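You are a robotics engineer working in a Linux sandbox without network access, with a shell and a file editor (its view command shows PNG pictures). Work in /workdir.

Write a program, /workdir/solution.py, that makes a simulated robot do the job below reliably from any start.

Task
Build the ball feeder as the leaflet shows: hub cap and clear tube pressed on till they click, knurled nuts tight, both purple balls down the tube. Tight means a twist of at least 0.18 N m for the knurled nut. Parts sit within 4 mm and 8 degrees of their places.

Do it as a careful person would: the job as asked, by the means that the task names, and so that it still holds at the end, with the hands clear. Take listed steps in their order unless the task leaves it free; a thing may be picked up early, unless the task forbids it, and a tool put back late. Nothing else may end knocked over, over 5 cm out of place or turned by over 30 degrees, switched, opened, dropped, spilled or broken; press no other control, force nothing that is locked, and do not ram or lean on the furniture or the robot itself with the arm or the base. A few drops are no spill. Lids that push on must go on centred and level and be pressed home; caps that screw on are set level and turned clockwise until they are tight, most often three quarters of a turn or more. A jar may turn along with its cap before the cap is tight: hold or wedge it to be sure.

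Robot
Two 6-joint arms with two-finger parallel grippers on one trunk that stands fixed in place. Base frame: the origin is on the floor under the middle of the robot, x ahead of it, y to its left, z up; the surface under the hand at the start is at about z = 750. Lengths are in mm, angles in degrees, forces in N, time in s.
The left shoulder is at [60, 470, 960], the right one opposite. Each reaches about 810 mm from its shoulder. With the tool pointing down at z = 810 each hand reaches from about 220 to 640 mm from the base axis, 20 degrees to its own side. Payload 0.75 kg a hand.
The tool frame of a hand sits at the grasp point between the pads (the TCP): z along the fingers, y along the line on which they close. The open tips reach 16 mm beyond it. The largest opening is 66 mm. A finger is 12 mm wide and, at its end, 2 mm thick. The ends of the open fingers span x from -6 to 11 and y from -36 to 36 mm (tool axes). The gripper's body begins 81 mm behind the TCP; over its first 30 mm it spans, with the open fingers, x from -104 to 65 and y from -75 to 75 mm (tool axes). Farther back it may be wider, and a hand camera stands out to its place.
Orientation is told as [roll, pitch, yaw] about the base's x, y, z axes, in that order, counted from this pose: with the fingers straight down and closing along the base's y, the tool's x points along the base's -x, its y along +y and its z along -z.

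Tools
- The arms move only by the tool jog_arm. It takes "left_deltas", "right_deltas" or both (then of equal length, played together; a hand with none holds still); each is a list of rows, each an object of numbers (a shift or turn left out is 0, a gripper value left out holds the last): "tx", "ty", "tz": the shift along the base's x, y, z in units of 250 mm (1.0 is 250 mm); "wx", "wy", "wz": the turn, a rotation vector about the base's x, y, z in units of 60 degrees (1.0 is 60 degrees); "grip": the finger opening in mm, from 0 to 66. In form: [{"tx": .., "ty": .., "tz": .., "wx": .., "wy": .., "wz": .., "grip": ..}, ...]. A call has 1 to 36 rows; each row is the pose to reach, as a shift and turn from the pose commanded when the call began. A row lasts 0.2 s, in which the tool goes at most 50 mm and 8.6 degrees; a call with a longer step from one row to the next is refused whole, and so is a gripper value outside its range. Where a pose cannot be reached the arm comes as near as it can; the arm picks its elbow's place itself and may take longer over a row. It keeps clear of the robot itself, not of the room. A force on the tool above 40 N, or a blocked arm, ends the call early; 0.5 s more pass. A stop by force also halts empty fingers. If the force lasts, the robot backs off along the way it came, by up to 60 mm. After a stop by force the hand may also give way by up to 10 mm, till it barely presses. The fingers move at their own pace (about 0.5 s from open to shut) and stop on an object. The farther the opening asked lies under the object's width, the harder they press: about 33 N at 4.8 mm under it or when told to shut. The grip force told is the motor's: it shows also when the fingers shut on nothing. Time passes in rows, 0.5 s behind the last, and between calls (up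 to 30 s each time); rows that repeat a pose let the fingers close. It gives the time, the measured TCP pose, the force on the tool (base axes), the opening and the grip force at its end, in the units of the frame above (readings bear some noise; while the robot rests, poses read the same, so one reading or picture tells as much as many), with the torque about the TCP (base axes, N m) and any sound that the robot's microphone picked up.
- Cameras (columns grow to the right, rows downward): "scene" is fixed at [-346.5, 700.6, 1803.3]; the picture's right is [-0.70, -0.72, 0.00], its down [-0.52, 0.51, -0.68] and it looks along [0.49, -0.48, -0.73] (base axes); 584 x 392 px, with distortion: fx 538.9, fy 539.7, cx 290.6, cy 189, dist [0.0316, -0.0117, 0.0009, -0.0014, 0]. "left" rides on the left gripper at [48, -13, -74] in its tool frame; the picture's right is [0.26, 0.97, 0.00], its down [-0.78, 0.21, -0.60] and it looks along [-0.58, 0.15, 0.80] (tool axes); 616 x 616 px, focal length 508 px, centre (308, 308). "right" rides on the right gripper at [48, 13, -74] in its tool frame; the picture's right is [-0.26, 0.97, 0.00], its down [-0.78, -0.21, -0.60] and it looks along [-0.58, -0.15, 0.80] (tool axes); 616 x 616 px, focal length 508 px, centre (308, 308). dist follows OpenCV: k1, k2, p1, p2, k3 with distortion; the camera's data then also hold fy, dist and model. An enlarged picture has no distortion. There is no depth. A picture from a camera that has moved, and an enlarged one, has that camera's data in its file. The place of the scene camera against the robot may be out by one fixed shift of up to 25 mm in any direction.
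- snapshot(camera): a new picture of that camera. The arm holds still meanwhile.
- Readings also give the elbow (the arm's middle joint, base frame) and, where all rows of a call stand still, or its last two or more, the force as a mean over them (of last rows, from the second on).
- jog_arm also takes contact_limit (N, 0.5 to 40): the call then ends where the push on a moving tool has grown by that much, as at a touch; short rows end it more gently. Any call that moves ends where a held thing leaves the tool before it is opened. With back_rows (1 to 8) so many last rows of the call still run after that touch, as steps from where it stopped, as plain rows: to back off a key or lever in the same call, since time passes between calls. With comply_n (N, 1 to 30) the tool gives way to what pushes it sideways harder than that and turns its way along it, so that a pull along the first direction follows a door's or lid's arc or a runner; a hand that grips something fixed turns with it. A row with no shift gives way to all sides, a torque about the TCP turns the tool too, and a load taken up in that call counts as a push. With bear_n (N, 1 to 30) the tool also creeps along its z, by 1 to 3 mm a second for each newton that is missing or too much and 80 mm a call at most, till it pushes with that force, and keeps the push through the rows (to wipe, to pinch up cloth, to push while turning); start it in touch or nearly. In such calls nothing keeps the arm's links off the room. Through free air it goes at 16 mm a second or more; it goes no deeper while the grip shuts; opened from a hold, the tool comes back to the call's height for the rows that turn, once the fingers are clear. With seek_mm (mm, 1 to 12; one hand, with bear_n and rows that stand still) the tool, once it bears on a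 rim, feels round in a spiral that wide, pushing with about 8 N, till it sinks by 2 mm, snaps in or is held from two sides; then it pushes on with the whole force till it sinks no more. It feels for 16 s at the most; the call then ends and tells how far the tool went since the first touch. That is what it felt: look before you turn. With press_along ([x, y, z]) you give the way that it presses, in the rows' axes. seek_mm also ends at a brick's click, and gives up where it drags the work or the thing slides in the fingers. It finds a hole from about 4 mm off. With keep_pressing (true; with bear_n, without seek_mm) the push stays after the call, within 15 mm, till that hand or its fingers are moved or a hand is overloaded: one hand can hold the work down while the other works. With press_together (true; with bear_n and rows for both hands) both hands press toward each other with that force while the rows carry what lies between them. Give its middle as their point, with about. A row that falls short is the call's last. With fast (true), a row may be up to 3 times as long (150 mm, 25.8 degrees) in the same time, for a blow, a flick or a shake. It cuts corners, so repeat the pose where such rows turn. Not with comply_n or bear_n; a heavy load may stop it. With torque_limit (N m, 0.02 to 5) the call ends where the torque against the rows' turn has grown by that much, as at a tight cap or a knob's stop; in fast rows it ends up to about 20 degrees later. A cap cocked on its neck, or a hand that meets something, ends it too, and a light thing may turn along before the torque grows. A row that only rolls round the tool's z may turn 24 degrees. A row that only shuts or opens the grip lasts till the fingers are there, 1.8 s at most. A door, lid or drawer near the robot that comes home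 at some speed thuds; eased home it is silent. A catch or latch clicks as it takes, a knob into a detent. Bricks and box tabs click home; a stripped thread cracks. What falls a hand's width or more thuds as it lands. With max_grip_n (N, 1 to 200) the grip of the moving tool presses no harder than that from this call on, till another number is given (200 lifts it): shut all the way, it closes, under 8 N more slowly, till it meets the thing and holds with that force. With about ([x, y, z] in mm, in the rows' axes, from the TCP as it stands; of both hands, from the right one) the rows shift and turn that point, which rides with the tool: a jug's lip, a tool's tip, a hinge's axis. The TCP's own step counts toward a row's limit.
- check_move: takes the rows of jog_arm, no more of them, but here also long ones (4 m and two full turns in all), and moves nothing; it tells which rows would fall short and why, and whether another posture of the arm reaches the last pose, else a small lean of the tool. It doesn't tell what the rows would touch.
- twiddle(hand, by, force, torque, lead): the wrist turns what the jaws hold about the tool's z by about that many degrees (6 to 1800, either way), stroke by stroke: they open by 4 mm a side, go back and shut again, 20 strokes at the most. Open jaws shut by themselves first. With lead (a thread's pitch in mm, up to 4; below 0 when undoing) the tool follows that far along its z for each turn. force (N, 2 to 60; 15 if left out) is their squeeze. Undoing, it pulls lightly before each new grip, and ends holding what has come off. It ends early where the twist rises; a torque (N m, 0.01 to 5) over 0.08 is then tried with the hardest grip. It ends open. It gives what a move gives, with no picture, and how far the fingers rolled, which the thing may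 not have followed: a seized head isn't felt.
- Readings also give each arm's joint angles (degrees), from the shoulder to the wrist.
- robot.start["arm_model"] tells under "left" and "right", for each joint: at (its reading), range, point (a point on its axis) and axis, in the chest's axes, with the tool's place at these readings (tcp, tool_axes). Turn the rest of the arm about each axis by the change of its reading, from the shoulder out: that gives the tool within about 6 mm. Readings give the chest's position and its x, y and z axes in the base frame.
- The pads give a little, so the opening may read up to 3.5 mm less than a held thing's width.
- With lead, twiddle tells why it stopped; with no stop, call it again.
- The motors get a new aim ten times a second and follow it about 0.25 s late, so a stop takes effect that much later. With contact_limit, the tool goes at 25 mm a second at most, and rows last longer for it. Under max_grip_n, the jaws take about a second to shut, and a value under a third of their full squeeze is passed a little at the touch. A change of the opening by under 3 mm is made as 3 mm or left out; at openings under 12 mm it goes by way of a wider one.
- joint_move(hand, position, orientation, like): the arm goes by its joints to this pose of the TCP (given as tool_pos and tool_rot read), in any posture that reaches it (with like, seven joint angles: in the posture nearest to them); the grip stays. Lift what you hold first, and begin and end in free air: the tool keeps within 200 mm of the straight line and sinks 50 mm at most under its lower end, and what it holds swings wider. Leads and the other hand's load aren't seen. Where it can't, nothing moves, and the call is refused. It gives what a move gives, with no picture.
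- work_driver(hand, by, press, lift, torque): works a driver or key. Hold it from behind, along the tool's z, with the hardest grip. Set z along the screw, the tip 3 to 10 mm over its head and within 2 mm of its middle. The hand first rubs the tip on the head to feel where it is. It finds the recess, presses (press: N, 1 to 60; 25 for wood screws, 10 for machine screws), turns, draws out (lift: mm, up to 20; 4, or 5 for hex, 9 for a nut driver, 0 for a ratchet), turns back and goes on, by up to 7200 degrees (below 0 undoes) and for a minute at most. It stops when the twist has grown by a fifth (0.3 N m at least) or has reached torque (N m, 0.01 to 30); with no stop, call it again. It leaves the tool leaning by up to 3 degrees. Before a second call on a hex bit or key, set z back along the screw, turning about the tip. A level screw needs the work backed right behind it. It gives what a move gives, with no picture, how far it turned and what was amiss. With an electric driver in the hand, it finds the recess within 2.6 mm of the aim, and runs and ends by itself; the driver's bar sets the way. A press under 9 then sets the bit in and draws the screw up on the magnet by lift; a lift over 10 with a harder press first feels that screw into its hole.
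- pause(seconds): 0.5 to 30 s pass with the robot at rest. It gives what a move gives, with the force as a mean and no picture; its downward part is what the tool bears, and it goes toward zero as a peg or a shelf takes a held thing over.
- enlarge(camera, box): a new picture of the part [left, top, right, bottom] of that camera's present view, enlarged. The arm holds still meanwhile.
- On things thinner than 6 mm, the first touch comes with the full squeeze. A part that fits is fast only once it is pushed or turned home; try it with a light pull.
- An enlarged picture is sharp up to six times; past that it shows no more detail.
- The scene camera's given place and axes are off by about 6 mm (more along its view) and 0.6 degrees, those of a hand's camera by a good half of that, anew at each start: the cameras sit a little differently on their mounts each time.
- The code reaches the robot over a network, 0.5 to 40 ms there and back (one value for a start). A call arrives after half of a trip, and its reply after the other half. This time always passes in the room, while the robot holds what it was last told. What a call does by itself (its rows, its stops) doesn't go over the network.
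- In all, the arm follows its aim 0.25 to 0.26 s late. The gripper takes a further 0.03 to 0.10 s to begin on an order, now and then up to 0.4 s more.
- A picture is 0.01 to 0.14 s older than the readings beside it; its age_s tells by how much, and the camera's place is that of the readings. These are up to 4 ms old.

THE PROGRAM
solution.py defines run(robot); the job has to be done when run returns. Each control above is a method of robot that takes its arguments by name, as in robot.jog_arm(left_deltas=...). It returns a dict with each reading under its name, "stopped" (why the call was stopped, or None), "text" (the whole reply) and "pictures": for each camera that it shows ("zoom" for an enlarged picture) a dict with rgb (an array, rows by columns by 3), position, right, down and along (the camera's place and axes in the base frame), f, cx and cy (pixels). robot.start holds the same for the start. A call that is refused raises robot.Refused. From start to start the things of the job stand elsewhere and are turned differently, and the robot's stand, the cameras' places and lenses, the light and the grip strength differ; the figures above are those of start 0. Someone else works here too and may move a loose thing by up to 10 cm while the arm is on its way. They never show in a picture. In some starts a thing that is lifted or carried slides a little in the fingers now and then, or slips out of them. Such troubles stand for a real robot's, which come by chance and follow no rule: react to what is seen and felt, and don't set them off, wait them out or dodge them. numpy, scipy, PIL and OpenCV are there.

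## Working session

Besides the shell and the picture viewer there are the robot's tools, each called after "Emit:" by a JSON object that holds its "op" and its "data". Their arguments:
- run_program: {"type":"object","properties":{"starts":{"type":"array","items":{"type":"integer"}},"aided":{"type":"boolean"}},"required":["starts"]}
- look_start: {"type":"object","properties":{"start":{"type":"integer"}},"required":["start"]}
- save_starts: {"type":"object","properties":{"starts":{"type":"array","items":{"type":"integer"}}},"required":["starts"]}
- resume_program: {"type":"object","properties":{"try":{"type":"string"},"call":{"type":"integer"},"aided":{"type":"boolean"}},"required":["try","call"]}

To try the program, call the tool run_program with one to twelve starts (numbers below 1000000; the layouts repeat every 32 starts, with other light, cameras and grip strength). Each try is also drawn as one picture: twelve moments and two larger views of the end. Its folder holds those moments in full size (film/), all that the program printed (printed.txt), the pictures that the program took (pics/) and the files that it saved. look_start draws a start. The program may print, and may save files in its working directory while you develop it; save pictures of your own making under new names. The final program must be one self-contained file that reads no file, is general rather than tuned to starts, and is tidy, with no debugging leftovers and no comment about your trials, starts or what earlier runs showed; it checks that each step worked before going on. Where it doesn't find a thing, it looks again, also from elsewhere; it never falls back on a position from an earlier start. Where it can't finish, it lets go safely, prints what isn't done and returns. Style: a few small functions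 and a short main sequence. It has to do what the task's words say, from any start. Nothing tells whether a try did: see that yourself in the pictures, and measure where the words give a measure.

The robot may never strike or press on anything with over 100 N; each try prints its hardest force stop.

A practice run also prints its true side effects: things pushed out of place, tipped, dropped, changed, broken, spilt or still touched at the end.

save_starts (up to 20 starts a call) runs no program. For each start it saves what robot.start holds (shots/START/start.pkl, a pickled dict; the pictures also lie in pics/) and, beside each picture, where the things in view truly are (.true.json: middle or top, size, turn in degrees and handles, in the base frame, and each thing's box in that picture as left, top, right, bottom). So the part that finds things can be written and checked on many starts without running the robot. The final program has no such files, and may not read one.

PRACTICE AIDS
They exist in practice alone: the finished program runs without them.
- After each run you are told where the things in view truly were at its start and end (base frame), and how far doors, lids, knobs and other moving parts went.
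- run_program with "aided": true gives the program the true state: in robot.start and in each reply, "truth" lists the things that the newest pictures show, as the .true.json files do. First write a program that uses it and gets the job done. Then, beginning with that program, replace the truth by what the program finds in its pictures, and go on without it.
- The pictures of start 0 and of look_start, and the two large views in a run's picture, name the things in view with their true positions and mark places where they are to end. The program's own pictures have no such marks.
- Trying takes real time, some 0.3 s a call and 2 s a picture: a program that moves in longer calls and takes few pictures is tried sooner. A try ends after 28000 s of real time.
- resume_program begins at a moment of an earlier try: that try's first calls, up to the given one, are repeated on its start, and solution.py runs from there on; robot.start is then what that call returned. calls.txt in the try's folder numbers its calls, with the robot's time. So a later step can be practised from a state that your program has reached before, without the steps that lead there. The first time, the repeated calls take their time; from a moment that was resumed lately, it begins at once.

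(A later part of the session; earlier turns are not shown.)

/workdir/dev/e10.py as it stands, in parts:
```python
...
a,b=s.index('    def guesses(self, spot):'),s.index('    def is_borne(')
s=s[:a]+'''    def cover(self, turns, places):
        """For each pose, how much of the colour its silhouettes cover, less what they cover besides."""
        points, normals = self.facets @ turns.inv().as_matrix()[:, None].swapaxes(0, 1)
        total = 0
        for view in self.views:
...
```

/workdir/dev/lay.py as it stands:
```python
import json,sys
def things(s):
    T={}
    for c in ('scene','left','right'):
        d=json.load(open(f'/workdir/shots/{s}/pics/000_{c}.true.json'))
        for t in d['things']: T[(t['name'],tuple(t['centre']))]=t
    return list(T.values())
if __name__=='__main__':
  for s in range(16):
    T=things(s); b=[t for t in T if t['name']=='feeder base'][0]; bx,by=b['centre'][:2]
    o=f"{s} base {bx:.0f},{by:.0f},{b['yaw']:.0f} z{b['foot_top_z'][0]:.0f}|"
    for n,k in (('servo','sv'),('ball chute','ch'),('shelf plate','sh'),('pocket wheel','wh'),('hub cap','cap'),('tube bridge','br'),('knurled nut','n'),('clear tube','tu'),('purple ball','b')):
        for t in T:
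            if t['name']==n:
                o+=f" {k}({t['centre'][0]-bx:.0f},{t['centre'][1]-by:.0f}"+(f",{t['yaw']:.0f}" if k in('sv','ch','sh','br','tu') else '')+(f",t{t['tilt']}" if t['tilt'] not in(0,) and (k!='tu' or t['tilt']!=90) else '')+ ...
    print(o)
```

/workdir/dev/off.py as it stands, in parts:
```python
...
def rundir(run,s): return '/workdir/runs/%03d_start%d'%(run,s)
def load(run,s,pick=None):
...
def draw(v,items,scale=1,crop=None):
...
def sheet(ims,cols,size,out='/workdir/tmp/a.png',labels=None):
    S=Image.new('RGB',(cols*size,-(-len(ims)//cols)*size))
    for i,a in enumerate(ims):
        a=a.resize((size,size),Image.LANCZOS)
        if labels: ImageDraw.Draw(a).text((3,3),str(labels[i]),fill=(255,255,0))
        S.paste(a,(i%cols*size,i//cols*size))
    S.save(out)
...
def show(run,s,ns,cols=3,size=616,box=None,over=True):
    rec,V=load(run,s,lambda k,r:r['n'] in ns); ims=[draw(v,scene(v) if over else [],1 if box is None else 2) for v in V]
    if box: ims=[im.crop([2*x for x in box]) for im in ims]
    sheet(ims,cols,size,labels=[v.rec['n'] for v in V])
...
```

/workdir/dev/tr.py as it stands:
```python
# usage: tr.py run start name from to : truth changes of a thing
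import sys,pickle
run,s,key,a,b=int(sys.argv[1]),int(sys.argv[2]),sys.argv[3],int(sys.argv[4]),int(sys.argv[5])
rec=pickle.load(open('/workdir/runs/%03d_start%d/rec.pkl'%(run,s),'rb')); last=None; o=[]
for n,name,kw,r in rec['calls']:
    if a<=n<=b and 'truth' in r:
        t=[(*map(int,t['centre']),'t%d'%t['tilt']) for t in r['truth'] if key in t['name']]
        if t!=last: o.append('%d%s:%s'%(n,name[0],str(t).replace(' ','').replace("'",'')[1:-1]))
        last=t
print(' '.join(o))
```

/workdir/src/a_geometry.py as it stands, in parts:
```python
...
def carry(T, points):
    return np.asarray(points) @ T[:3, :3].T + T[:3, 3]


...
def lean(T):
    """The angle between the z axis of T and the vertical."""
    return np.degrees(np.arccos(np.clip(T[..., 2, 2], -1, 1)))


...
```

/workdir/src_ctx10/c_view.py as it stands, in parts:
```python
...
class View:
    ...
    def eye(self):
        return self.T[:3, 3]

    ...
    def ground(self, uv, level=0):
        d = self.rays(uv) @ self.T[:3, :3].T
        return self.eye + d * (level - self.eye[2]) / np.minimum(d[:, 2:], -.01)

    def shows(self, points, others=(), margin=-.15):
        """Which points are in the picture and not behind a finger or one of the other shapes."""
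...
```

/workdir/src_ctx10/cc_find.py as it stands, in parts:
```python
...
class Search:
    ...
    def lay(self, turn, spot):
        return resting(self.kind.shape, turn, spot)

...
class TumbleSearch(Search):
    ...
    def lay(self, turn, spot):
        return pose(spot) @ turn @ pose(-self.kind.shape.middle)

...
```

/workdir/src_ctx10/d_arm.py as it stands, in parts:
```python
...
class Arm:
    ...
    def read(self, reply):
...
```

View /workdir/tmp/a.png

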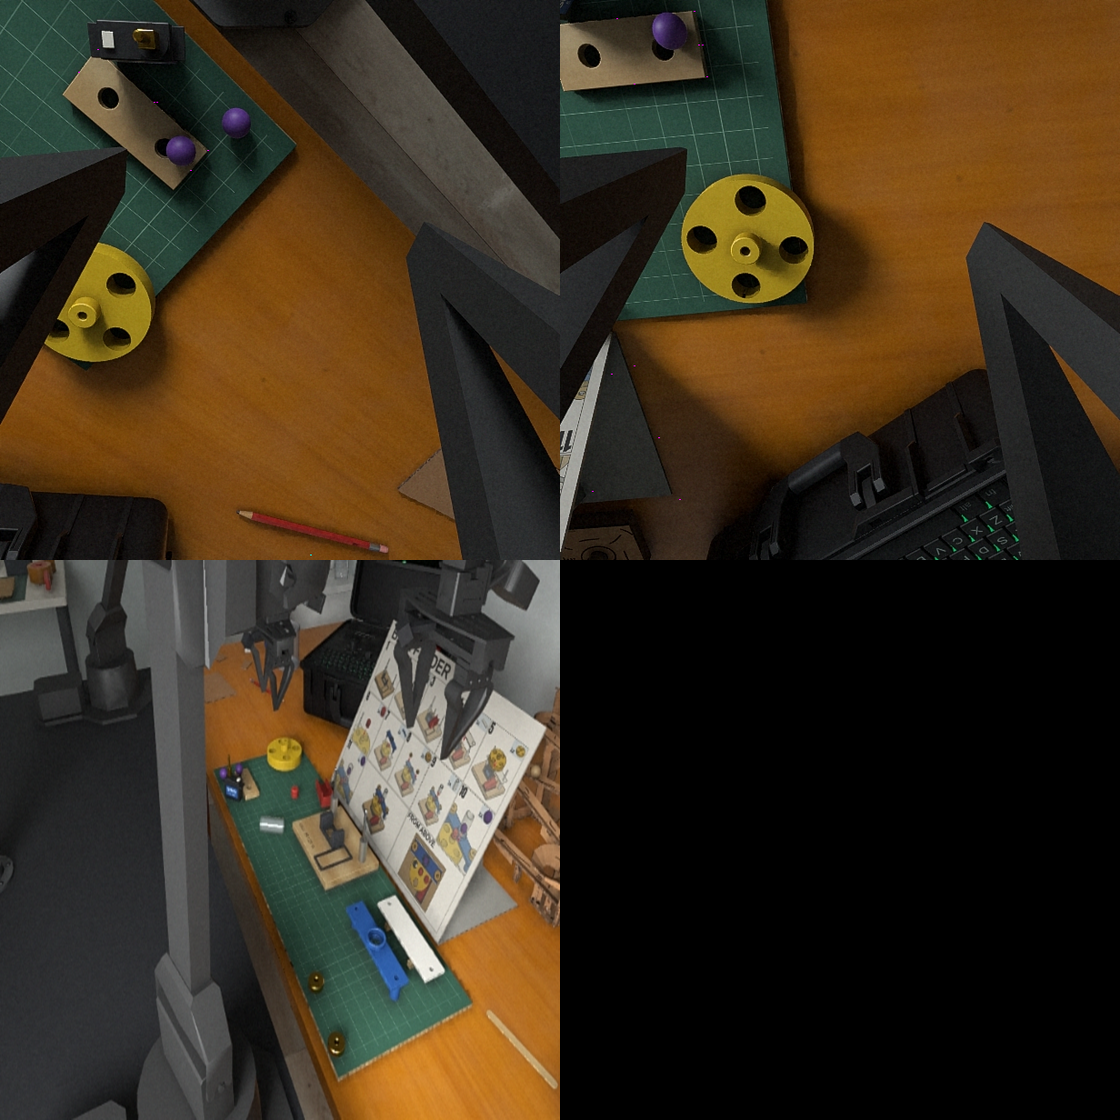

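```bash
cd /workdir && export OMP_NUM_THREADS=1 && cat > dev/t38.py <<'E'
exec(open('/workdir/dev/off.py').read())
import lay
rec,V=load(26,17,lambda k,r:r['n']==19); v=V[0]
for uv in ((467,407),(480,415),(400,440),(300,490),(215,545),(170,600),(320,480)):
    print(uv,[v.ground(np.array([uv],float),z)[0].round() for z in (-7,40,95)])
seen={}
for s in range(16):
    T=lay.things(s); b=[t for t in T if t['name']=='feeder base'][0]['centre']
    for t in T:
        if 'key' in t['name'] and 'case' not in t['name']: continue
        seen.setdefault(t['name'],set()).add((round(t['centre'][0]-b[0]),round(t['centre'][1]-b[1]),round(t['centre'][2]-757),t.get('yaw'),str(t.get('size'))))
for k,x in seen.items():
    if len(x)<4: print(k,x)
E
python3 dev/t38.py
```

```text
(467, 407) [array([162., 487.,  -7.]), array([125., 471.,  40.]), array([ 82., 452.,  95.])]
(480, 415) [array([171., 498.,  -7.]), array([133., 480.,  40.]), array([ 88., 459.,  95.])]
(400, 440) [array([189., 433.,  -7.]), array([149., 424.,  40.]), array([101., 414.,  95.])]
(300, 490) [array([235., 346.,  -7.]), array([188., 349.,  40.]), array([132., 354.,  95.])]
(215, 545) [array([293., 261.,  -7.]), array([237., 277.,  40.]), array([172., 296.,  95.])]
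(170, 600) [array([364., 205.,  -7.]), array([298., 229.,  40.]), array([221., 257.,  95.])]
(320, 480) [array([225., 364.,  -7.]), array([179., 365.,  40.]), array([126., 366.,  95.])]
shelf plate {(35, -220, 10, -90.0, '[144.0, 40.0, 5.0]')}
feeder base {(0, 0, 50, -90.0, '[160.0, 124.0, 99.0]')}
green work board {(-50, 0, 0, -90.0, '[680.0, 250.0, 15.0]')}
ball feeder leaflet {(182, -30, 126, -90.0, '[420.0, 193.0, 265.0]')}
craft stick {(105, -410, -6, -78.0, '[114.0, 10.0, 2.0]')}
green ball {(149, -497, 12, 90.0, '[19.0, 19.0, 19.0]'), (150, -497, 12, 90.0, '[19.0, 19.0, 19.0]')}
ball dish {(155, -510, 11, -90.0, '[102.0, 99.0, 36.0]')}
blue ball {(168, -505, 12, 90.0, '[19.0, 19.0, 19.0]')}
yellow ball {(142, -516, 12, -90.0, '[19.0, 19.0, 19.0]')}
carrying handle {(237, 332, 36, None, 'None')}
```

```bash
cd /workdir && awk '$1>=142 && $1<=260' runs/026_start19/log.txt | grep -v "look" | cut -c1-230; python3 dev/tr.py 26 19 "shelf" 140 350
```

```text
 142  301.1    base [ 0.01  0.11 -0.08] at [ 0.31  0.18 -0.03] met 0.80
 142  301.1    review 0.88 met 0.83 [ 0.18  0.47  0.15 -0.3  -0.03  0.07] [ 0.18  0.58  0.05 -0.03 -0.    0.09]
 142  301.1 ===== shelf
 146  306.7 search shelf 0.91 [  34.8 -220.     8.9] 0 |
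 146  306.7 plan shelf cost 5.5 [('right', [54.0, 0.0, -0.5], 'tilts', [35, 35], array([32.,  0., 51.]))]
 148  313.5    track 0.74 [ 0.41  0.05 -0.15  0.37 -0.09 -0.16]
 150  315.4    track 0.85 [ 0.06  0.14 -0.05  0.24 -0.03 -0.07]
 152  318.5    line_up 1.25 [-1.23  0.2  -0.38] [-0.24  0.2   0.35]
 153  321.6    line_up 1.66 [-1.57 -0.55 -1.46] [0.04 0.03 0.04]
 154  324.5    line_up 2.26 [ 2.23 -0.36  0.71] [ 0.01 -0.62 -0.03]
 155  327.6    line_up 1.61 [-1.37 -0.84 -0.66] [-0.05  0.11 -0.01]
 156  329.2    closed 39.2 32.1 moved [ 0.07  1.2   0.04 -0.32 -0.02 -0.24]
 159  334.4    hold 0.63 [ 0.62 -0.18  0.12  0.04  2.1  -0.08] gap 39.2
 159  334.4    other 0.61
 159  334.4    base [-0.16  0.1   0.04] at [0.15 0.29 0.02] met 0.95
 161  336.0    hold 0.66 [ 0.6  -0.26  0.23  0.05  1.95 -0.12] gap 39.2
 161  336.0    other 0.65
 161  336.0    base [ 0.02 -0.04  0.01] at [0.17 0.25 0.03] met 0.90
 162  338.3    line_up 0.63 [-0.15  0.36 -1.85] [-0.04  0.27  0.29]
 163  340.4    line_up 1.96 [ 1.65 -0.78  0.08] [-0.05 -0.07 -0.12]
 164  343.5    line_up 2.06 [ 1.72 -0.68  0.28] [-0.06 -0.15 -0.18]
 165  347.0    line_up 0.58 [ 0.48 -0.27  2.38] [ 0.03 -0.24 -0.03]
 165  347.0    lower [-0.41  0.28  7.65] led 0.0 [-6.5 -3.9  1.6]
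 166  348.3    lower [0.22 0.84 1.14] led 3.1 [-2.6 -0.3  2.5]
 167  349.4    lower [ 0.33  1.11 -0.36] led 5.6 [-0.3 -1.4  3.7]
 168  349.4    hold 0.71 [ 0.8  -0.36 -0.14  0.1   3.22 -0.18] gap 39.2
 168  349.4    other 0.68
 168  349.4    ends [-6.44 -3.02]
 168  349.4    lower [ 0.39  0.27 41.76] led 5.6 [-0.3 -1.4  3.7]
 169  351.4    lower [-0.12  0.36 20.52] led 4.3 [1.3 1.5 2.9]
 170  353.1    lower [-0.64  0.12  1.54] led 5.4 [1.7 0.  5.1]
 171  354.2    lower [-0.23  0.1   1.45] led 9.3 [-1.7 -1.8  8.2]
 171  354.2    left 1.4 [-1.7 -1.8  8.2]
 178  367.9    base [ 0.07 -0.59  0.09] at [ 0.24 -0.35  0.12] met 0.53
 178  367.9    base [ 1.68 -0.66 -0.02] at [ 1.85 -0.42  0.01] met 0.50
 178  367.9    base [ 1.38 -0.61  0.12] at [ 1.55 -0.37  0.15] met 0.48
 178  367.9    base [ 1.38 -0.61  0.12] at [ 1.55 -0.37  0.15] met 0.48
 178  367.9    base [ 1.38 -0.61  0.12] at [ 1.55 -0.37  0.15] met 0.48
 184  375.6    base [ 0.22  0.1  -0.07] at [ 0.39  0.35 -0.04] met 0.78
 184  375.6    review 0.75 met 0.32 [-0.73  0.9   8.73  4.57 -1.93 -0.52] [-0.18  0.1   0.31 -0.02 -0.    0.45]
 190  383.7    review 0.59 met 0.28 [-2.37  0.25 10.94  2.31 -0.7  -2.17] [ 0.21  0.13  0.12 -0.08 -0.01  0.11]
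 190  383.7 TROUBLE the shelf does not sit in its place
 198  394.1    base [-0.17 -0.22  0.02] at [ 0.22  0.13 -0.02] met 0.78
 198  394.1 ===== shelf
 204  399.9 plan shelf cost 6.7 [('left', [54.0, 0.0, -0.5], 'tilts', [49, 55], array([32.,  0., 51.]))]
 207  407.0    track 0.70 [ 0.43 -0.35 -0.27 -0.66  0.05  0.28]
 209  408.7    track 0.82 [-0.32 -0.14 -0.25 -0.06  0.25 -0.18]
 211  411.7    line_up 1.27 [-1.07 -0.68  0.13] [ 0.27 -0.18 -0.04]
 212  415.2    line_up 2.60 [ 2.08 -1.56  4.12] [-0.53 -0.55  0.02]
 213  419.3    line_up 4.92 [-4.55  1.88 -6.24] [ 0.21  1.27 -0.33]
 214  422.6    line_up 3.16 [3.16 0.13 1.83] [-0.02 -0.43  0.18]
 215  426.6    line_up 2.87 [-1.88  2.16 -5.28] [ 0.48  0.38 -0.15]
 217  430.8    closed 38.3 31.9 moved [-2.08 -2.69 -1.61  0.41 -0.1  -0.26]
 219  434.8     jog_arm {} | stops so far: 1 | stopped in row 4 (left hand): the arm was blocked; the commanded pose is now the measured one
 219  434.8 TROUBLE the left arm: stopped in row 4 (left hand): the arm was blocked; the commanded pose is now the measured one
 220  436.3     pause {'seconds': 1} | stops so far: 1
 221  437.4     jog_arm {} | stops so far: 1
 222  440.7     jog_arm {} | stops so far: 1
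 223  442.2     pause {'seconds': 1} | stops so far: 1
 224  443.4     jog_arm {} | stops so far: 1
 225  447.1     jog_arm {} | stops so far: 1
 226  449.9     jog_arm {} | stops so far: 1
 228  452.7     jog_arm {} | stops so far: 1
 229  452.7    base [-0.67  0.47  0.41] at [-0.45  0.6   0.39] met 0.37
 229  452.7    base [-0.78  2.32  0.77] at [-0.56  2.45  0.75] met 0.78
 230  457.3     jog_arm {} | stops so far: 1
 231  462.0     jog_arm {} | stops so far: 1
 232  462.0    hold 0.57 [-0.63  0.17 -0.36  0.07 -0.19  0.01] gap 38.3
 232  462.0    other 0.73
 232  462.0    SLID 0.73 [-1.29  0.31 -2.82 -0.09 -8.59  0.09]
 233  463.8     jog_arm {} | stops so far: 1
 233  463.8    lower [-0.29  0.23 15.33] led 0.0 [-2.7  5.2  4.1]
 234  465.3     jog_arm {} | stops so far: 1
 234  465.3    lower [ 3.45 -4.39 14.52] led 16.5 [-8.7  9.8 21.9]
 234  465.3 TROUBLE something lies under the shelf
 235  466.8     pause {'seconds': 1} | stops so far: 1
 236  467.9     jog_arm {} | stops so far: 1
 237  471.2     jog_arm {} | stops so far: 1
 238  472.7     pause {'seconds': 1} | stops so far: 1
 239  473.9     jog_arm {} | stops so far: 1
 240  478.6     jog_arm {} | stops so far: 1
 241  481.4     jog_arm {} | stops so far: 1
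 243  483.8     jog_arm {} | stops so far: 1
 244  483.8    base [-0.06 -0.   -0.02] at [-0.62  2.45  0.72] met 0.77
 245  487.3     jog_arm {} | stops so far: 1
 246  490.2     jog_arm {} | stops so far: 1
 248  492.2     jog_arm {} | stops so far: 1
 250  494.3     jog_arm {} | stops so far: 1
 252  497.2     jog_arm {} | stops so far: 1
 254  499.6     jog_arm {} | stops so far: 1
 256  501.3     jog_arm {} | stops so far: 1
 257  504.0     jog_arm {} | stops so far: 1
 259  506.3     jog_arm {} | stops so far: 1
140s:(575,-260,767,t0) 156j:(576,-260,768,t0) 157j:(576,-260,823,t0) 158j:(572,-41,883,t1) 160j:(572,-42,872,t3) 162j:(571,-41,862,t3) 163j:(570,-39,861,t2) 164j:(570,-40,861,t2) 165j:(571,-40,859,t1) 166j:(571,-39,856,t2) 167j:(572,-40,855,t3) 169j:(572,-40,837,t6) 170j:(572,-40,818,t6) 217j:(571,-38,818,t6) 218j:(565,-40,833,t9) 219j:(573,-40,855,t15) 220p:(573,-40,854,t15) 221j:(573,-39,854,t15) 222j:(574,-40,936,t15) 223p:(574,-40,935,t15) 225j:(407,426,1001,t61) 226j:(406,427,1001,t61) 230j:(405,427,1001,t61) 231j:(484,123,782,t11) 233j:(490,120,774,t1) 234j:(494,115,775,t2) 236j:(495,115,775,t1) 237j:(495,113,845,t2) 240j:(409,422,1005,t62) 241j:(408,422,1005,t62) 245j:(407,422,1005,t62) 246j:(319,84,930,t64) 248j:(415,170,933,t65) 250j:(344,155,962,t44) 252j:(339,252,960,t51) 254j:(436,345,949,t53) 256j:(411,425,1001,t64) 257j:(410,425,1001,t65) 261j:(410,426,1001,t65) 267j:(409,426,1002,t65) 268j:(523,148,799,t4) 270j:(529,132,810,t3) 271p:(529,135,808,t4) 272j:(528,137,806,t4) 273j:(528,138,874,t4) 275j:(528,138,875,t4) 276j:(411,421,1009,t63) 277j:(410,421,1009,t63) 281j:(409,421,1009,t63) 282j:(478,137,804,t3) 284j:(490,135,810,t5) 285p:(489,135,810,t5) 287j:(487,136,877,t5) 288p:(487,136,878,t5) 290j:(408,423,1002,t63) 291j:(409,423,1002,t63) 293j:(408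,424,1003,t63) 295j:(409,424,1004,t63) 296j:(480,136,803,t4) 298j:(493,135,812,t4) 299p:(492,135,812,t4) 301j:(490,136,879,t4) 302p:(489,136,879,t4) 303j:(489,136,880,t4) 304j:(410,423,1002,t64) 307j:(410,423,1003,t64) 309j:(409,423,1003,t64) 310j:(322,82,931,t67) 312j:(417,169,932,t67) 314j:(344,155,960,t47) 316j:(342,253,958,t54) 318j:(437,344,947,t56) 320j:(413,425,1001,t67) 327j:(412,425,1001,t67) 331j:(411,426,1000,t67) 332j:(481,136,807,t4) 334j:(490,135,813,t5) 335p:(489,135,813,t5) 337j:(487,136,880,t5) 338j:(487,135,817,t1) 340j:(494,134,818,t2) 343j:(492,134,886,t2) 344j:(481,135,817,t1) 347j:(482,135,887,t1) 348j:(487,135,818,t1) 350j:(494,133,819,t2)
```

```bash
cd /workdir && for f in runs/024_start*/log.txt runs/026_start*/log.txt; do echo "$f"; awk '/=====/{p=$4} /closed/{t=$2} /SLID|LOST/{printf "   %s +%.0fs %s\n", p, $2-t, $0}' $f | cut -c1-120; done; awk '$1>=258 && $1<=345' runs/026_start16/log.txt | grep -v "look\|other\|lower\|base" | cut -c1-170 | awk '/line_up/{l=$0;next} {if(l)print l; l=""; print}'
```

```text
runs/024_start11/log.txt
   servo +6s   53  100.9    SLID 0.65 [ 0.5   0.09  2.54  0.01  0.17 -0.01]
   cap +7s  181  336.1    SLID 0.79 [  1.99   0.01   0.19  -0.01 -10.19   0.  ]
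runs/024_start14/log.txt
runs/024_start2/log.txt
runs/024_start3/log.txt
   nut +6s  281  529.6    SLID 0.76 [ 2.68 -0.05  2.89  0.01  1.96 -0.  ]
runs/024_start6/log.txt
   wheel +34s  237  470.7    SLID 0.57 [ 0.16  0.18  2.27 -0.3   8.29  0.4 ]
   wheel +65s  250  501.7    SLID 0.57 [ 0.2  -0.04 -0.78 -0.01  5.1   0.06]
   ball +5s 1177 2059.0    SLID 0.84 [-1.41 -0.12 -1.84 -0.01 -1.    0.01]
runs/024_start7/log.txt
runs/026_start16/log.txt
   servo +13s   51  119.4    SLID 0.66 [-1.65  0.05  0.47  0.1  -0.95 -0.06]
   bridge +192s  369  744.6    SLID 0.61 [-0.26  0.11 -3.6  -0.22 -0.29 -0.39]
   bridge +367s  447  919.4    SLID 0.60 [-0.13 -0.07 -0.98 -0.3   3.41 -0.49]
   ball +6s 1412 2515.8    SLID 0.83 [-2.43  0.04 -1.3   0.   -1.5  -0.01]
runs/026_start17/log.txt
runs/026_start18/log.txt
   servo +9s   50  103.0    LOST servo 0.0 [-97.28  13.39 105.06]
   servo +106s  156  363.8    SLID 0.79 [ 4.72 -0.07  1.27  0.04  2.98 -0.11]
   servo +169s  186  426.3    SLID 0.52 [ 1.73  0.16  1.2  -0.03 11.38  0.11]
   shelf +5s  289  623.7    SLID 0.77 [-0.11  0.12  0.53  0.02  4.35 -0.22]
   wheel +35s  335  710.0    SLID 0.65 [ 0.7  -0.08 -0.61 -0.07  8.64  0.08]
runs/026_start19/log.txt
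   shelf +31s  232  462.0    SLID 0.73 [-1.29  0.31 -2.82 -0.09 -8.59  0.09]
runs/026_start20/log.txt
   servo +11s   51  108.5    SLID 0.56 [-2.87 -0.06  7.03 -0.06  0.11  0.02]
runs/026_start21/log.txt
   wheel +31s  176  348.6    SLID 0.67 [-0.75  0.14 -0.24 -0.14  6.32  0.06]
   wheel +232s  272  549.5    SLID 0.66 [ 0.86 -0.09  0.05 -0.09  4.75  0.04]
   wheel +336s  327  653.8    SLID 0.67 [ 0.2   0.01  0.15 -0.16  4.37  0.08]
 258  518.7    review 0.80 met 0.90 [-0.22 -0.06  0.3   0.02 -0.85  0.04] [-0.36 -0.04  0.33  0.   -0.    0.03]
 258  518.7 ===== bridge
 263  527.7 search bridge 0.87 [ -37.8 -220.     0.8] 0 |
 263  527.7 plan bridge cost 3.8 [('right', [-54.0, 0.0, 20.0], 'tilts', [35, 35], array([32., -0., 56.]))]
 265  531.1    track 0.75 [-0.13  0.03 -0.1  -0.13 -0.19  0.07]
 267  532.9    track 0.79 [ 0.01  0.03 -0.15 -0.04 -0.12 -0.01]
 273  547.9    line_up 3.22 [-2.93 -1.33 -2.45] [-0.17  0.41 -0.05]
 275  552.3    closed 32.3 30.0 moved [ 0.45 -0.01  0.29 -0.04  0.09  0.08]
 278  557.5    hold 0.54 [-0.07 -0.05 -0.19  0.03 -0.03  0.06] gap 32.1
 280  558.9    hold 0.54 [-0.2  -0.01 -0.02  0.07 -0.04  0.13] gap 32.1
 283  566.8    line_up 0.13 [0.08 0.05 0.28] [ 0.07 -0.28 -0.03]
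 284  568.1    RIM [ 1.44  1.81 44.49  0.79 -0.11 -0.18] (0, 0)
 288  572.5    hold 0.52 [-0.09 -0.03 -0.35  0.14  0.12  0.18] gap 32.1
 296  599.3    line_up 0.47 [ 0.16  0.11 -0.73] [ 0.12 -0.16  0.24]
 297  600.9    RIM [ 1.89  0.89 44.58  0.85  0.   -0.57] (0, 0)
 301  605.1    hold 0.56 [-0.05  0.06 -0.55  0.25  0.27  0.3 ] gap 32.1
 304  613.9    line_up 0.49 [-0.23  0.36 -0.53] [-0.08  0.2  -0.08]
 306  616.8    RIM [ 4.04  3.39 45.22  1.64 -0.71 -0.68] (0, 0)
 316  636.1    hold 0.46 [-0.14  0.1   0.06  0.08 -0.    0.01] gap 32.1
 318  637.7    hold 0.48 [-0.05  0.05 -0.35  0.12  0.32  0.07] gap 32.1
 321  644.9    line_up 0.54 [-0.24 -0.37 -2.75] [-0.12  0.4  -0.13]
 323  647.8    RIM [ 2.85  4.11 44.72  1.39 -0.65 -0.46] (0, 0)
 327  652.2    hold 0.47 [ 0.18  0.06 -0.67  0.1   0.09  0.06] gap 32.1
 331  664.6    line_up 0.31 [ 0.18  0.24 -0.4 ] [-0.17  0.14 -0.01]
 332  666.1    RIM [-2.22  1.29 42.94  0.47  0.17  0.45] (0.9, 0)
 336  670.3    hold 0.56 [ 0.05  0.18 -0.73  0.08  0.1  -0.07] gap 32.1
 341  685.9    line_up 0.60 [-0.02  0.34 -2.33] [ 0.02  0.09 -0.38]
 342  687.4    RIM [ 2.84  1.3  44.59  1.05 -0.34 -0.3 ] (-0.5, 0.8)
```

```bash
cd /workdir && export OMP_NUM_THREADS=1 && awk '$1>=440 && $1<=486' runs/026_start16/log.txt | grep -v "look\|other\|lower" | cut -c1-170 | awk '/line_up/{l=$0;next} {if(l)print l; l=""; print}'; python3 dev/tr.py 26 16 "tube bridge" 275 345;  python3 dev/tr.py 26 16 "feeder base" 200 490; python3 - <<'E'
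exec(open('/workdir/dev/off.py').read())
rec,V=load(26,16,lambda k,r:460<r['n']<480); print([v.rec['n'] for v in V])
show(26,16,[280,V[-2].rec['n']],2,616)
E
```

```text
 444  910.7    base [-0.23 -0.2   0.01] at [ 0.39 -0.24 -0.09] met 0.83
 447  919.4    hold 0.46 [-0.1   0.06  0.17 -0.2   0.05 -0.34] gap 31.9
 447  919.4    SLID 0.60 [-0.13 -0.07 -0.98 -0.3   3.41 -0.49]
 454  929.4 ===== bridge
 459  939.5 search bridge 0.87 [-70.2 164.8   0.6] 0 |
 459  939.5 plan bridge cost 3.8 [('right', [-54.0, 0.0, 20.0], 'tilts', [35, 35], array([32., -0., 56.]))]
 462  946.9    track 0.77 [ 0.23  0.11  0.08 -0.09  0.1  -0.12]
 464  948.6    track 0.81 [-0.2   0.02  0.01  0.03  0.08  0.04]
 466  951.7    line_up 1.19 [0.94 0.74 0.88] [-0.23  0.06  0.48]
 467  952.8    closed 33.0 30.2 moved [-0.89  0.35  0.38 -0.09  0.18  0.02]
 470  959.7    hold 0.74 [-0.01  0.31  0.41 -0.15  0.15 -0.12] gap 33.0
 472  961.7    hold 0.76 [-0.03  0.33  0.38 -0.12  0.11 -0.43] gap 33.0
 475  969.6    line_up 0.55 [-0.12  0.29 -1.02] [-0.04 -0.16  0.27]
 477  971.1    hold 0.74 [-0.1   0.37  0.42 -0.16 -0.18 -0.3 ] gap 33.0
 477  971.1    ends [-7.8  -7.06]
 479  974.6    left 0.4 [ 1.1 -0.1  1.7]
 486  984.4    base [-0.02 -0.08 -0.17] at [ 0.36 -0.32 -0.26] met 0.68
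 486  984.4    base [ 0.03 -0.03 -0.21] at [ 0.42 -0.28 -0.3 ] met 0.68
 486  984.4    base [-0.06 -0.09 -0.1 ] at [ 0.33 -0.33 -0.2 ] met 0.68
 486  984.4    base [-0.06 -0.09 -0.1 ] at [ 0.33 -0.33 -0.2 ] met 0.68
 486  984.4    base [-0.06 -0.09 -0.1 ] at [ 0.33 -0.33 -0.2 ] met 0.68
 486  984.4    review 0.79 met 0.77 [-0.21  0.5   0.49  0.37  0.57 -0.01] [ 0.02  0.46  0.39  0.06  0.02 -0.19]
 486  984.4 ===== nut
275j:(499,-260,775,t5) 276j:(503,-260,830,t5) 277j:(572,-39,897,t5) 279j:(577,-43,884,t5) 281j:(573,-42,875,t5) 282j:(574,-40,881,t6) 283j:(574,-40,877,t5) 284j:(575,-39,874,t6) 286j:(576,-39,905,t6) 287j:(574,-42,886,t6) 289j:(573,-42,875,t6) 290j:(573,-40,875,t5) 291j:(574,-40,879,t6) 292j:(572,-40,875,t5) 293j:(572,-40,875,t6) 294j:(574,-40,877,t6) 295j:(573,-40,880,t6) 296j:(573,-41,877,t6) 297j:(575,-40,874,t5) 299j:(576,-41,902,t6) 300j:(573,-42,887,t5) 302j:(570,-41,871,t5) 303j:(573,-41,875,t5) 304j:(573,-41,877,t6) 305j:(574,-40,874,t6) 306j:(577,-38,874,t6) 307j:(577,-37,875,t6) 308j:(575,-40,901,t6) 309j:(486,-408,1018,t37) 310j:(485,-408,1018,t37) 315j:(571,-41,889,t4) 317j:(572,-43,884,t5) 319j:(573,-41,878,t6) 320j:(572,-40,879,t6) 321j:(573,-40,878,t6) 322j:(574,-38,874,t6) 323j:(576,-37,874,t6) 324j:(576,-36,874,t6) 325j:(576,-40,900,t6) 326j:(573,-40,886,t5) 328j:(572,-42,875,t5) 329j:(575,-42,875,t5) 330j:(575,-40,878,t5) 331j:(574,-40,877,t6) 332j:(572,-39,873,t5) 333j:(571,-38,875,t5) 334j:(575,-38,895,t5) 335j:(571,-39,889,t5) 337j:(572,-40,876,t5) 338j:(572,-40,877,t5) 339j:(572,-39,875,t5) 340j:(574,-40,876,t5) 341j:(573,-39,879,t6) 342j:(575,-38,874,t6) 343j:(576,-37,878,t6) 344j:(574,-38,897,t5) 345j:(572,-42,886,t5)
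200s: 209j:(540,-40,807,t0) 259j: 260j:(540,-40,807,t0) 265s: 268j:(540,-40,807,t0) 309j: 310j:(540,-40,807,t0) 314j: 315j:(540,-40,807,t0) 362j: 363j:(540,-40,807,t0) 367j: 368j:(540,-40,807,t0) 432j: 433j:(540,-40,807,t0) 445j: 446j:(540,-40,807,t0) 455j: 456j:(540,-40,807,t0) 460j: 461j:(540,-40,807,t0)
[462, 464, 470, 472, 477]
```

```bash
cd /workdir && export OMP_NUM_THREADS=1 && awk '$1>=147 && $1<=368' runs/026_start21/log.txt | grep -v "look\|other\|lower\|base" | cut -c1-170 | awk '/line_up/{l=$0;next} {if(l)print l; l=""; print}' | awk 'NR<34 || NR>70' ; python3 dev/tr.py 26 21 "wheel" 160 230; python3 dev/tr.py 26 21 "wheel" 345 368; python3 dev/tr.py 26 21 "servo" 60 368; grep "review" runs/026_start21/log.txt | head -3
```

```text
 147  296.3    review 0.88 met 0.99 [-0.43 -0.43  0.73  0.06 -0.24  0.34] [-0.45 -0.43  0.77  0.01 -0.02  0.32]
 147  296.3 ===== wheel
 152  305.4 search wheel 0.68 [-26.7 342.3   0.1] 4 |
 152  305.4 plan wheel cost 0.2 [('left', [0.0, 0.0, 24.0], 'tilts', [11, 15], array([ 0., -0., 57.]))]
 154  311.1    track 0.70 [-0.31  0.19 -0.2  -2.79 -0.66  0.35]
 156  313.1    track 0.72 [ 0.07  0.41  0.32 -0.4  -0.16  0.24]
 158  316.2    line_up 0.79 [ 0.49  0.62 -0.23] [ 0.22  0.15 -0.14]
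 159  317.4    closed 17.9 33.1 moved [-0.3   0.47  0.84 -0.09  0.    0.11]
 162  324.0    hold 0.68 [-0.28 -0.07  0.06  0.04  0.95 -0.04] gap 17.9
 164  325.7    hold 0.69 [-0.29 -0.08  0.05  0.03  0.99 -0.02] gap 17.9
 169  339.1    line_up 0.42 [-0.31 -0.23 -0.05] [0.05 0.07 0.05]
 170  340.4    ends [-3.76 -3.78]
 172  343.6    RIM [ 3.77 -2.24 13.33 -1.26 -0.76  0.42] (0, 0)
 176  348.6    hold 0.52 [-0.04  0.05 -0.65 -0.04  0.47  0.02] gap 17.8
 176  348.6    SLID 0.67 [-0.75  0.14 -0.24 -0.14  6.32  0.06]
 181  363.4    line_up 0.45 [ 0.21 -0.08  0.53] [-0.05 -0.1  -0.28]
 182  364.7    ends [-4.47 -4.37]
 184  368.0    RIM [ 2.42 -1.71 13.57 -0.99 -0.68  0.21] (0, 0)
 188  372.6    hold 0.69 [ 0.55 -0.11  0.05 -0.13  0.73  0.07] gap 17.7
 191  381.3    line_up 0.39 [0.02 0.38 0.09] [-0.06 -0.02  0.06]
 192  382.6    ends [-6.3  -6.32]
 193  384.4    RIM [ 1.42 -0.83 13.66  0.02 -0.18  0.03] (0, 0)
 203  404.3    hold 0.70 [ 0.6  -0.12  0.05 -0.07  0.51  0.07] gap 17.7
 205  405.7    hold 0.67 [ 0.62 -0.11  0.04 -0.07  0.44  0.06] gap 17.7
 208  414.8    line_up 0.54 [ 0.12 -0.29  2.19] [-0.14 -0.05 -0.42]
 209  416.2    ends [-3.97 -3.81]
 211  419.4    RIM [ 2.13 -1.6  13.32 -0.57 -0.77  0.49] (0, 0)
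 215  424.6    hold 0.68 [ 0.63 -0.11  0.01 -0.1   1.22  0.06] gap 17.7
 218  434.1    line_up 0.43 [ 0.18 -0.15 -0.18] [ 0.06  0.06 -0.28]
 219  435.4    ends [-7.24 -7.06]
 220  437.1    RIM [-0.32 -0.57 13.6  -0.35 -0.28 -0.13] (0.9, 0)
 224  441.7    hold 0.68 [ 0.67 -0.12  0.05 -0.06  1.08  0.04] gap 17.7
 232  468.2    line_up 1.23 [-0.62  1.   -1.58] [ 0.11  0.07 -0.11]
 344  685.5    closed 18.2 33.3 moved [ 0.11  0.09  0.21 -0.16 -0.11  0.09]
 347  692.7    hold 0.72 [ 0.6  -0.08  0.17  0.08  0.2  -0.33] gap 18.2
 349  694.5    hold 0.73 [ 0.59 -0.1   0.16  0.05  0.22 -0.33] gap 18.2
 357  717.5    line_up 2.19 [-1.72  1.28 -6.75] [ 0.43  0.31 -0.07]
 359  721.4    ends [-4.34 -4.48]
 361  724.6    left -0.2 [-0.3 -0.3  5.7]
 368  734.8    review 0.80 met 0.92 [-0.2   0.37  0.41  0.12  0.26  0.39] [-0.16  0.35  0.41  0.03  0.07  0.23]
 368  734.8 ===== cap
160j:(363,307,819,t8) 161j:(392,-42,885,t4) 163j:(390,-41,881,t0) 165j:(389,-40,868,t0) 166j:(391,-40,871,t0) 167j:(391,-41,872,t0) 168j:(390,-39,867,t0) 169j:(390,-41,870,t0) 170j:(390,-41,862,t0) 171j:(390,-41,843,t0) 172j:(393,-42,843,t3) 174j:(391,-42,893,t4) 175j:(388,-39,881,t4) 177j:(391,-40,870,t2) 178j:(388,-39,869,t1) 179j:(389,-41,868,t2) 180j:(390,-43,874,t2) 181j:(390,-40,869,t1) 182j:(389,-40,861,t1) 183j:(390,-40,843,t2) 184j:(392,-41,843,t1) 185j:(391,-41,843,t1) 186j:(391,-41,890,t1) 187j:(390,-40,882,t1) 189j:(390,-39,871,t0) 190j:(390,-41,872,t0) 191j:(390,-41,870,t0) 192j:(390,-41,860,t0) 193j:(391,-41,843,t1) 195j:(392,-41,889,t1) 196j:(439,416,1045,t20) 199j:(438,416,1045,t20) 201j:(438,417,1045,t20) 202j:(387,-39,886,t1) 204j:(393,-40,884,t1) 206j:(389,-39,868,t0) 207j:(390,-40,870,t0) 208j:(390,-40,868,t0) 209j:(390,-41,862,t0) 210j:(390,-41,843,t0) 211j:(392,-42,843,t0) 212j:(392,-41,843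,t0) 213j:(393,-41,891,t1) 214j:(391,-40,883,t1) 216j:(391,-39,868,t0) 217j:(392,-41,873,t1) 218j:(391,-41,870,t0) 219j:(391,-40,859,t0) 220j:(391,-41,843,t1) 222j:(393,-42,890,t0) 223j:(390,-39,883,t0) 225j:(388,-40,872,t1) 226j:(389,-41,868,t0) 227j:(389,-40,871,t0) 228j:(389,-40,870,t0) 229j:(391,-40,870,t0) 230j:(391,-40,871,t0)
345j:(386,126,818,t0) 346j:(392,-42,891,t3) 348j:(391,-39,878,t1) 350j:(390,-41,870,t0) 351j:(389,-42,871,t0) 352j:(390,-41,870,t0) 353j:(390,-41,867,t0) 354j:(390,-41,871,t0) 355j:(392,-42,869,t0) 356j:(391,-40,869,t0) 357j:(393,-43,877,t0) 358j:(391,-41,869,t0) 359j:(391,-41,862,t0) 360j:(390,-41,841,t0) 361j:(391,-41,829,t0)
60j:(391,-30,835,t1) 61j:(392,-31,821,t1) 62j:(394,-31,822,t1) 63j:(392,-31,866,t1) 64j:(390,-30,855,t1) 66j:(389,-30,840,t1) 67j:(390,-29,844,t0) 68j:(390,-31,842,t0) 69j:(391,-30,833,t0) 70j:(390,-30,813,t0) 172j:(392,-31,813,t3) 174j:(390,-30,813,t0) 184j:(391,-31,813,t2) 185j:(391,-31,813,t1) 186j:(391,-30,813,t0) 193j:(391,-31,813,t2) 194j:(391,-31,813,t1) 195j:(390,-30,813,t0) 211j:(392,-31,813,t2) 213j:(390,-31,813,t0) 220j:(391,-31,813,t1) 221j:(391,-31,813,t0) 222j:(390,-30,813,t0) 236j:(392,-31,813,t2) 237j:(391,-31,813,t2) 238j:(391,-31,813,t0) 246j:(389,-31,813,t1) 247j:(392,-31,813,t3) 248j:(392,-31,813,t2) 249j:(391,-31,813,t0) 268j:(392,-32,813,t3) 269j:(392,-31,814,t3) 270j:(391,-31,813,t0) 277j:(390,-30,813,t0) 278j:(392,-32,813,t2) 279j:(392,-31,813,t2) 280j:(391,-31,813,t0) 289j:(390,-31,813,t1) 290j:(392,-32,813,t2) 292j:(391,-31,813,t0) 298j:(391,-31,813,t1) 299j:(393,-32,814,t4) 301j:(391,-31,813,t0) 308j:(391,-32,813,t1) 309j:(393,-32,813,t4) 310j:(393,-32,814,t4) 311j:(391,-31,813,t0)
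  77  151.8    review 0.54 met 0.84 [ 0.16 -0.21 -0.07 -0.31 -0.2   0.33] [ 0.05 -0.04 -0.06 -0.03 -0.01  0.3 ]
 111  225.5    review 0.80 met 0.97 [ 0.15  0.17 -0.93  0.54  0.02  0.34] [ 0.15  0.04 -0.91  0.05 -0.    0.26]
 147  296.3    review 0.88 met 0.99 [-0.43 -0.43  0.73  0.06 -0.24  0.34] [-0.45 -0.43  0.77  0.01 -0.02  0.32]
```

```bash
cd /workdir && export OMP_NUM_THREADS=1 && python3 - <<'E'
exec(open('/workdir/dev/off.py').read())
import pickle
rec=pickle.load(open(rundir(26,21)+'/rec.pkl','rb'))
last=None
for n,name,kw,r in rec['calls']:
    if 147<=n<=365 and 'truth' in r:
        t=[t['yaw'] for t in r['truth'] if 'wheel' in t['name']]
        if t!=last and (n<200 or n>330): print(n,t,end=' ')
        last=t
rec,V=load(26,21,lambda k,r:r['n'] in (150,152,156,164,176,349))
for v in V:
    T,h=v.rec['parts'][3]; T=T if T is not None else v.rec['tool']@h if h is not None else np.eye(4); print(v.rec['n'],np.degrees(np.arctan2(T[1,0],T[0,0])).round(1),lean(T).round(1))
show(26,21,[156,164],2,560)
E
```

```text
147 [-169.0] 161 [77.0] 166 [76.0] 167 [77.0] 172 [75.0] 173 [76.0] 174 [75.0] 177 [74.0] 178 [75.0] 184 [74.0] 185 [75.0] 186 [74.0] 189 [75.0] 190 [74.0] 195 [75.0] 196 [106.0] 346 [-89.0] 350 [-90.0] 353 [-89.0] 355 [-90.0] 356 [-89.0] 150 11.3 4.9
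152 11.3 4.9
156 23.4 7.0
164 -89.5 0.2
176 -89.9 5.6
349 -89.2 0.9
```

View /workdir/tmp/a.png

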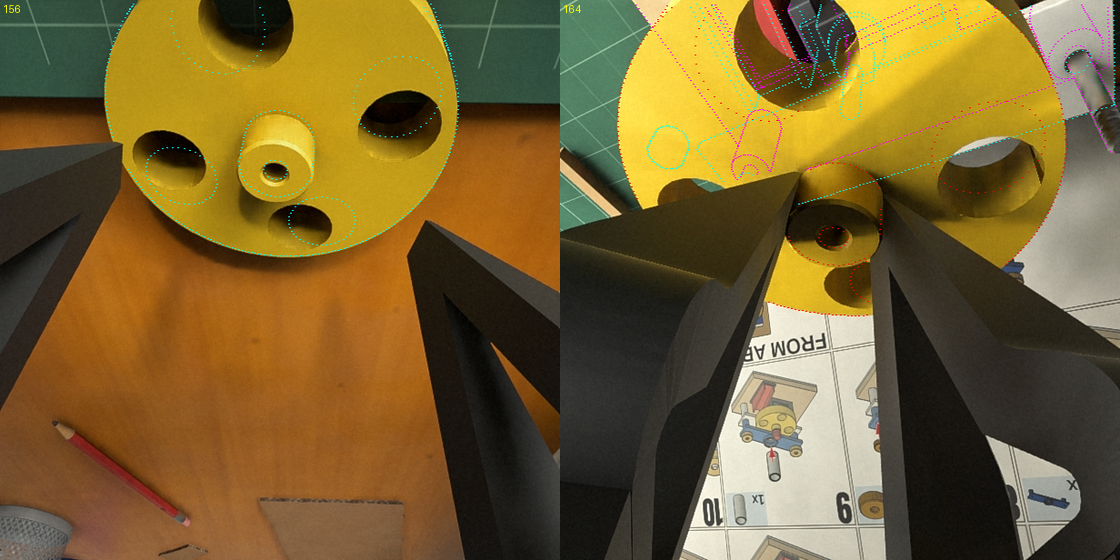

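```bash
cd /workdir && sed -n '/^def fit(/,/^def [a-z_]*(.*$/p' src/c_view.py | head -60; sed -n '/^COLOURS/,/^class/p' src/c_view.py; sed -n '/def mask/,/def /p' src/c_view.py;  sed -n '/def __init__/,/def /p' src/c_view.py
```

```text
def fit(views, shape, guess, doubt, widths=(3, 2, 1.5, 1, .7), others=(), pivot=None, riders=()):
    """Fits the shape's edges to the views. Gives the pose, and the share of its outline that was met.

    The doubts say how far it may have shifted and turned about the pivot; the widths (mm) how far
    edges are sought. Riders are further shapes, posed in its frame.
    """
    first = frame = pose(carry(guess, shape.middle) if pivot is None else pivot)
    T, prior, met = guess, np.diag(np.array(doubt, float) ** -2), np.zeros(1)
    for width in widths:
        H, b, met = prior.copy(), -prior @ offset(frame, first), [np.zeros(1)]
        group = [(shape, T)] + [(rider, T @ U) for rider, U in riders]
        for view, k in product(views, range(len(group))):
            points, uv, normals, _, bold = view.outline(*group[k], [*others, *group[:k], *group[k + 1:]])
            if len(points) < 5:
                continue
            depth = (points - view.eye) @ view.T[:3, 2]
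            pixel = np.median(depth) / view.f
            span = np.clip(round(width / pixel), 2, 24)
            error, strength = view.find_edges(uv, normals, span)
            slope = np.c_[normals, -dot(normals, uv - view.centre) / view.f] @ view.T[:3, :3].T
            slope *= view.f / depth[:, None]
            J = np.c_[slope, np.radians(np.cross(points - frame[:3, 3], slope))]
            weight = np.clip(strength / .35, 0, 1) ** 2 / (1 + (3 * error / span) ** 2) ** 2
            JW = J.T * weight * np.where(bold, 1, .5) / (1 + (.25 / pixel) ** 2)
            H, b = H + JW @ J, b + JW @ error
            met.append(((np.abs(error) < max(1, .35 / pixel)) & (strength > .15))[bold])
        frame = moved(frame, np.linalg.solve(H, b))
        T = frame @ inv(first) @ guess
    return T, np.concatenate(met).mean()

COLOURS = {
    "wood": [(.04, .33, -.6, -.14, -.2, 9)],
    "red": [(.6, 9, -.5, .3, -9, 9)],
    "white": [(-.15, .12, -.14, .15, .4, 9)],
    "pale": [(-.15, .12, -.14, .15, 0, 9)],
    "yellow": [(-.05, .3, -9, -.7, -.7, 9)],
    "blue": [(-9, -.2, .25, 9, -9, 9)],
    "brass": [(-.35, .36, -9, -.6, -9, 9)],
    "purple": [(.12, 9, .35, 9, -9, 9)],
    "lilac": [(.02, 9, .15, 9, -9, 9)],
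    "grey": [(-.25, .4, -.55, .3, -9, .25)],
    "haze": [(-.27, .3, -.5, .15, -.4, 9)],
    "black": [(-.25, .25, -.13, .3, -9, -.1), (-9, .1, .2, 9, -9, 9), (-.3, .36, -9, -.45, -9, 9),
              (-.33, .25, -.3, .3, -9, -.7)],
}


def blur(image, sigma):
    return cv2.GaussianBlur(image.astype(np.float32), (0, 0), sigma)


def sample(image, uv, border=cv2.BORDER_REPLICATE):
    flat = uv.astype(np.float32).reshape(-1, uv.shape[-2], 2)
    values = cv2.remap(image, flat, None, cv2.INTER_LINEAR, borderMode=border)
    return values.reshape(uv.shape[:-1] + image.shape[2:])


class View:
    def mask(self, colour):
        """How well each pixel has the colour, from 0 to 255."""
        if colour not in self.masks:
            shift = (MAT_COLOUR - self.mat_tone).astype(np.float32)
            r, g, b = cv2.split(np.log(blur(self.rgb, 1) + 4) + shift)
            features = r - g, b - g, np.maximum(np.maximum(r, g), b)
            depth = np.max([np.min([np.minimum(x - low, high - x) for x, low, high in
                                    zip(features, bounds[::2], bounds[1::2])], 0)
                            for bounds in COLOURS[colour]], 0)
            self.masks[colour] = (np.clip(.5 + depth / .1, 0, 1) * 255).astype(np.uint8)
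        return self.masks[colour]

    def contrast(self, shape, T, colour, shifts, others=(), band=2.):
    def __init__(self, picture, mat_tone=None):
        self.rgb, self.f = np.asarray(picture["rgb"]), picture["f"]
        self.centre = np.array([picture["cx"], picture["cy"]]) - .5
        self.size = np.array(self.rgb.shape[1::-1])
        self.given = pose(picture["position"])
        axes = np.array([picture["right"], picture["down"], picture["along"]]).T
        self.given[:3, :3] = Rotation.from_matrix(axes).as_matrix()
        self.T, self.fingers = np.eye(4), []
        r, g, b = cv2.split(blur(self.rgb, 2) + 3)
        self.mat = (g > 1.2 * r) & (g > 1.02 * b) & (b > .85 * r) & (g > 18)
        self.tones = blur(np.sqrt(self.rgb + 8.), .7)
        self.mat_tone, self.masks = mat_tone, {}
        if mat_tone is None or self.mat.mean() > .1:
            greens = self.rgb[self.mat] if self.mat.any() else self.rgb[0]
            self.mat_tone = np.log(np.median(greens, axis=0) + 4)

    @property
    def eye(self):
```

```bash
cd /workdir && export OMP_NUM_THREADS=1 && grep -n "balls\|===== ball" runs/026_start16/log.txt | head -5; grep "balls" runs/024_start*/log.txt | cut -c1-100; python3 - <<'E'
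exec(open('/workdir/dev/off.py').read())
ims=[];lab=[]
for run,s,a,b in ((26,16,1420,1437),(26,20,695,706),(26,16,1380,1392)):
    rec,V=load(run,s,lambda k,r:a<=r['n']<=b)
    for v in V[-5:]:
        T=v.rec['parts'][8][0]; c=carry(T,(0,0,15.))
        if v.shows(c[None])[0]: ims.append(draw(v,[],3,(c,55))); lab.append((s,v.rec['n']))
sheet(ims,5,230,labels=lab)
E
```

```text
1387:1370 2435.0 ===== ball
1409:1392 2473.8 ===== ball
1449:1430 2550.3    balls [0.47 0.38]
1453:1436 2559.2    balls [0.47 0.38 0.46 0.32 0.33]
1454:1436 2559.2 TROUBLE the tube does not show both balls
runs/024_start11/log.txt: 707 1348.7    balls [0.95 1.  ]
runs/024_start14/log.txt: 809 1598.5    balls [0.79 0.98]
runs/024_start2/log.txt: 814 1447.1    balls [0.93 1.  ]
runs/024_start3/log.txt: 956 1694.9    balls [1. 1.]
runs/024_start6/log.txt:1188 2074.1    balls [0.62 0.84]
runs/024_start7/log.txt: 730 1384.1    balls [0.77 0.98]
```

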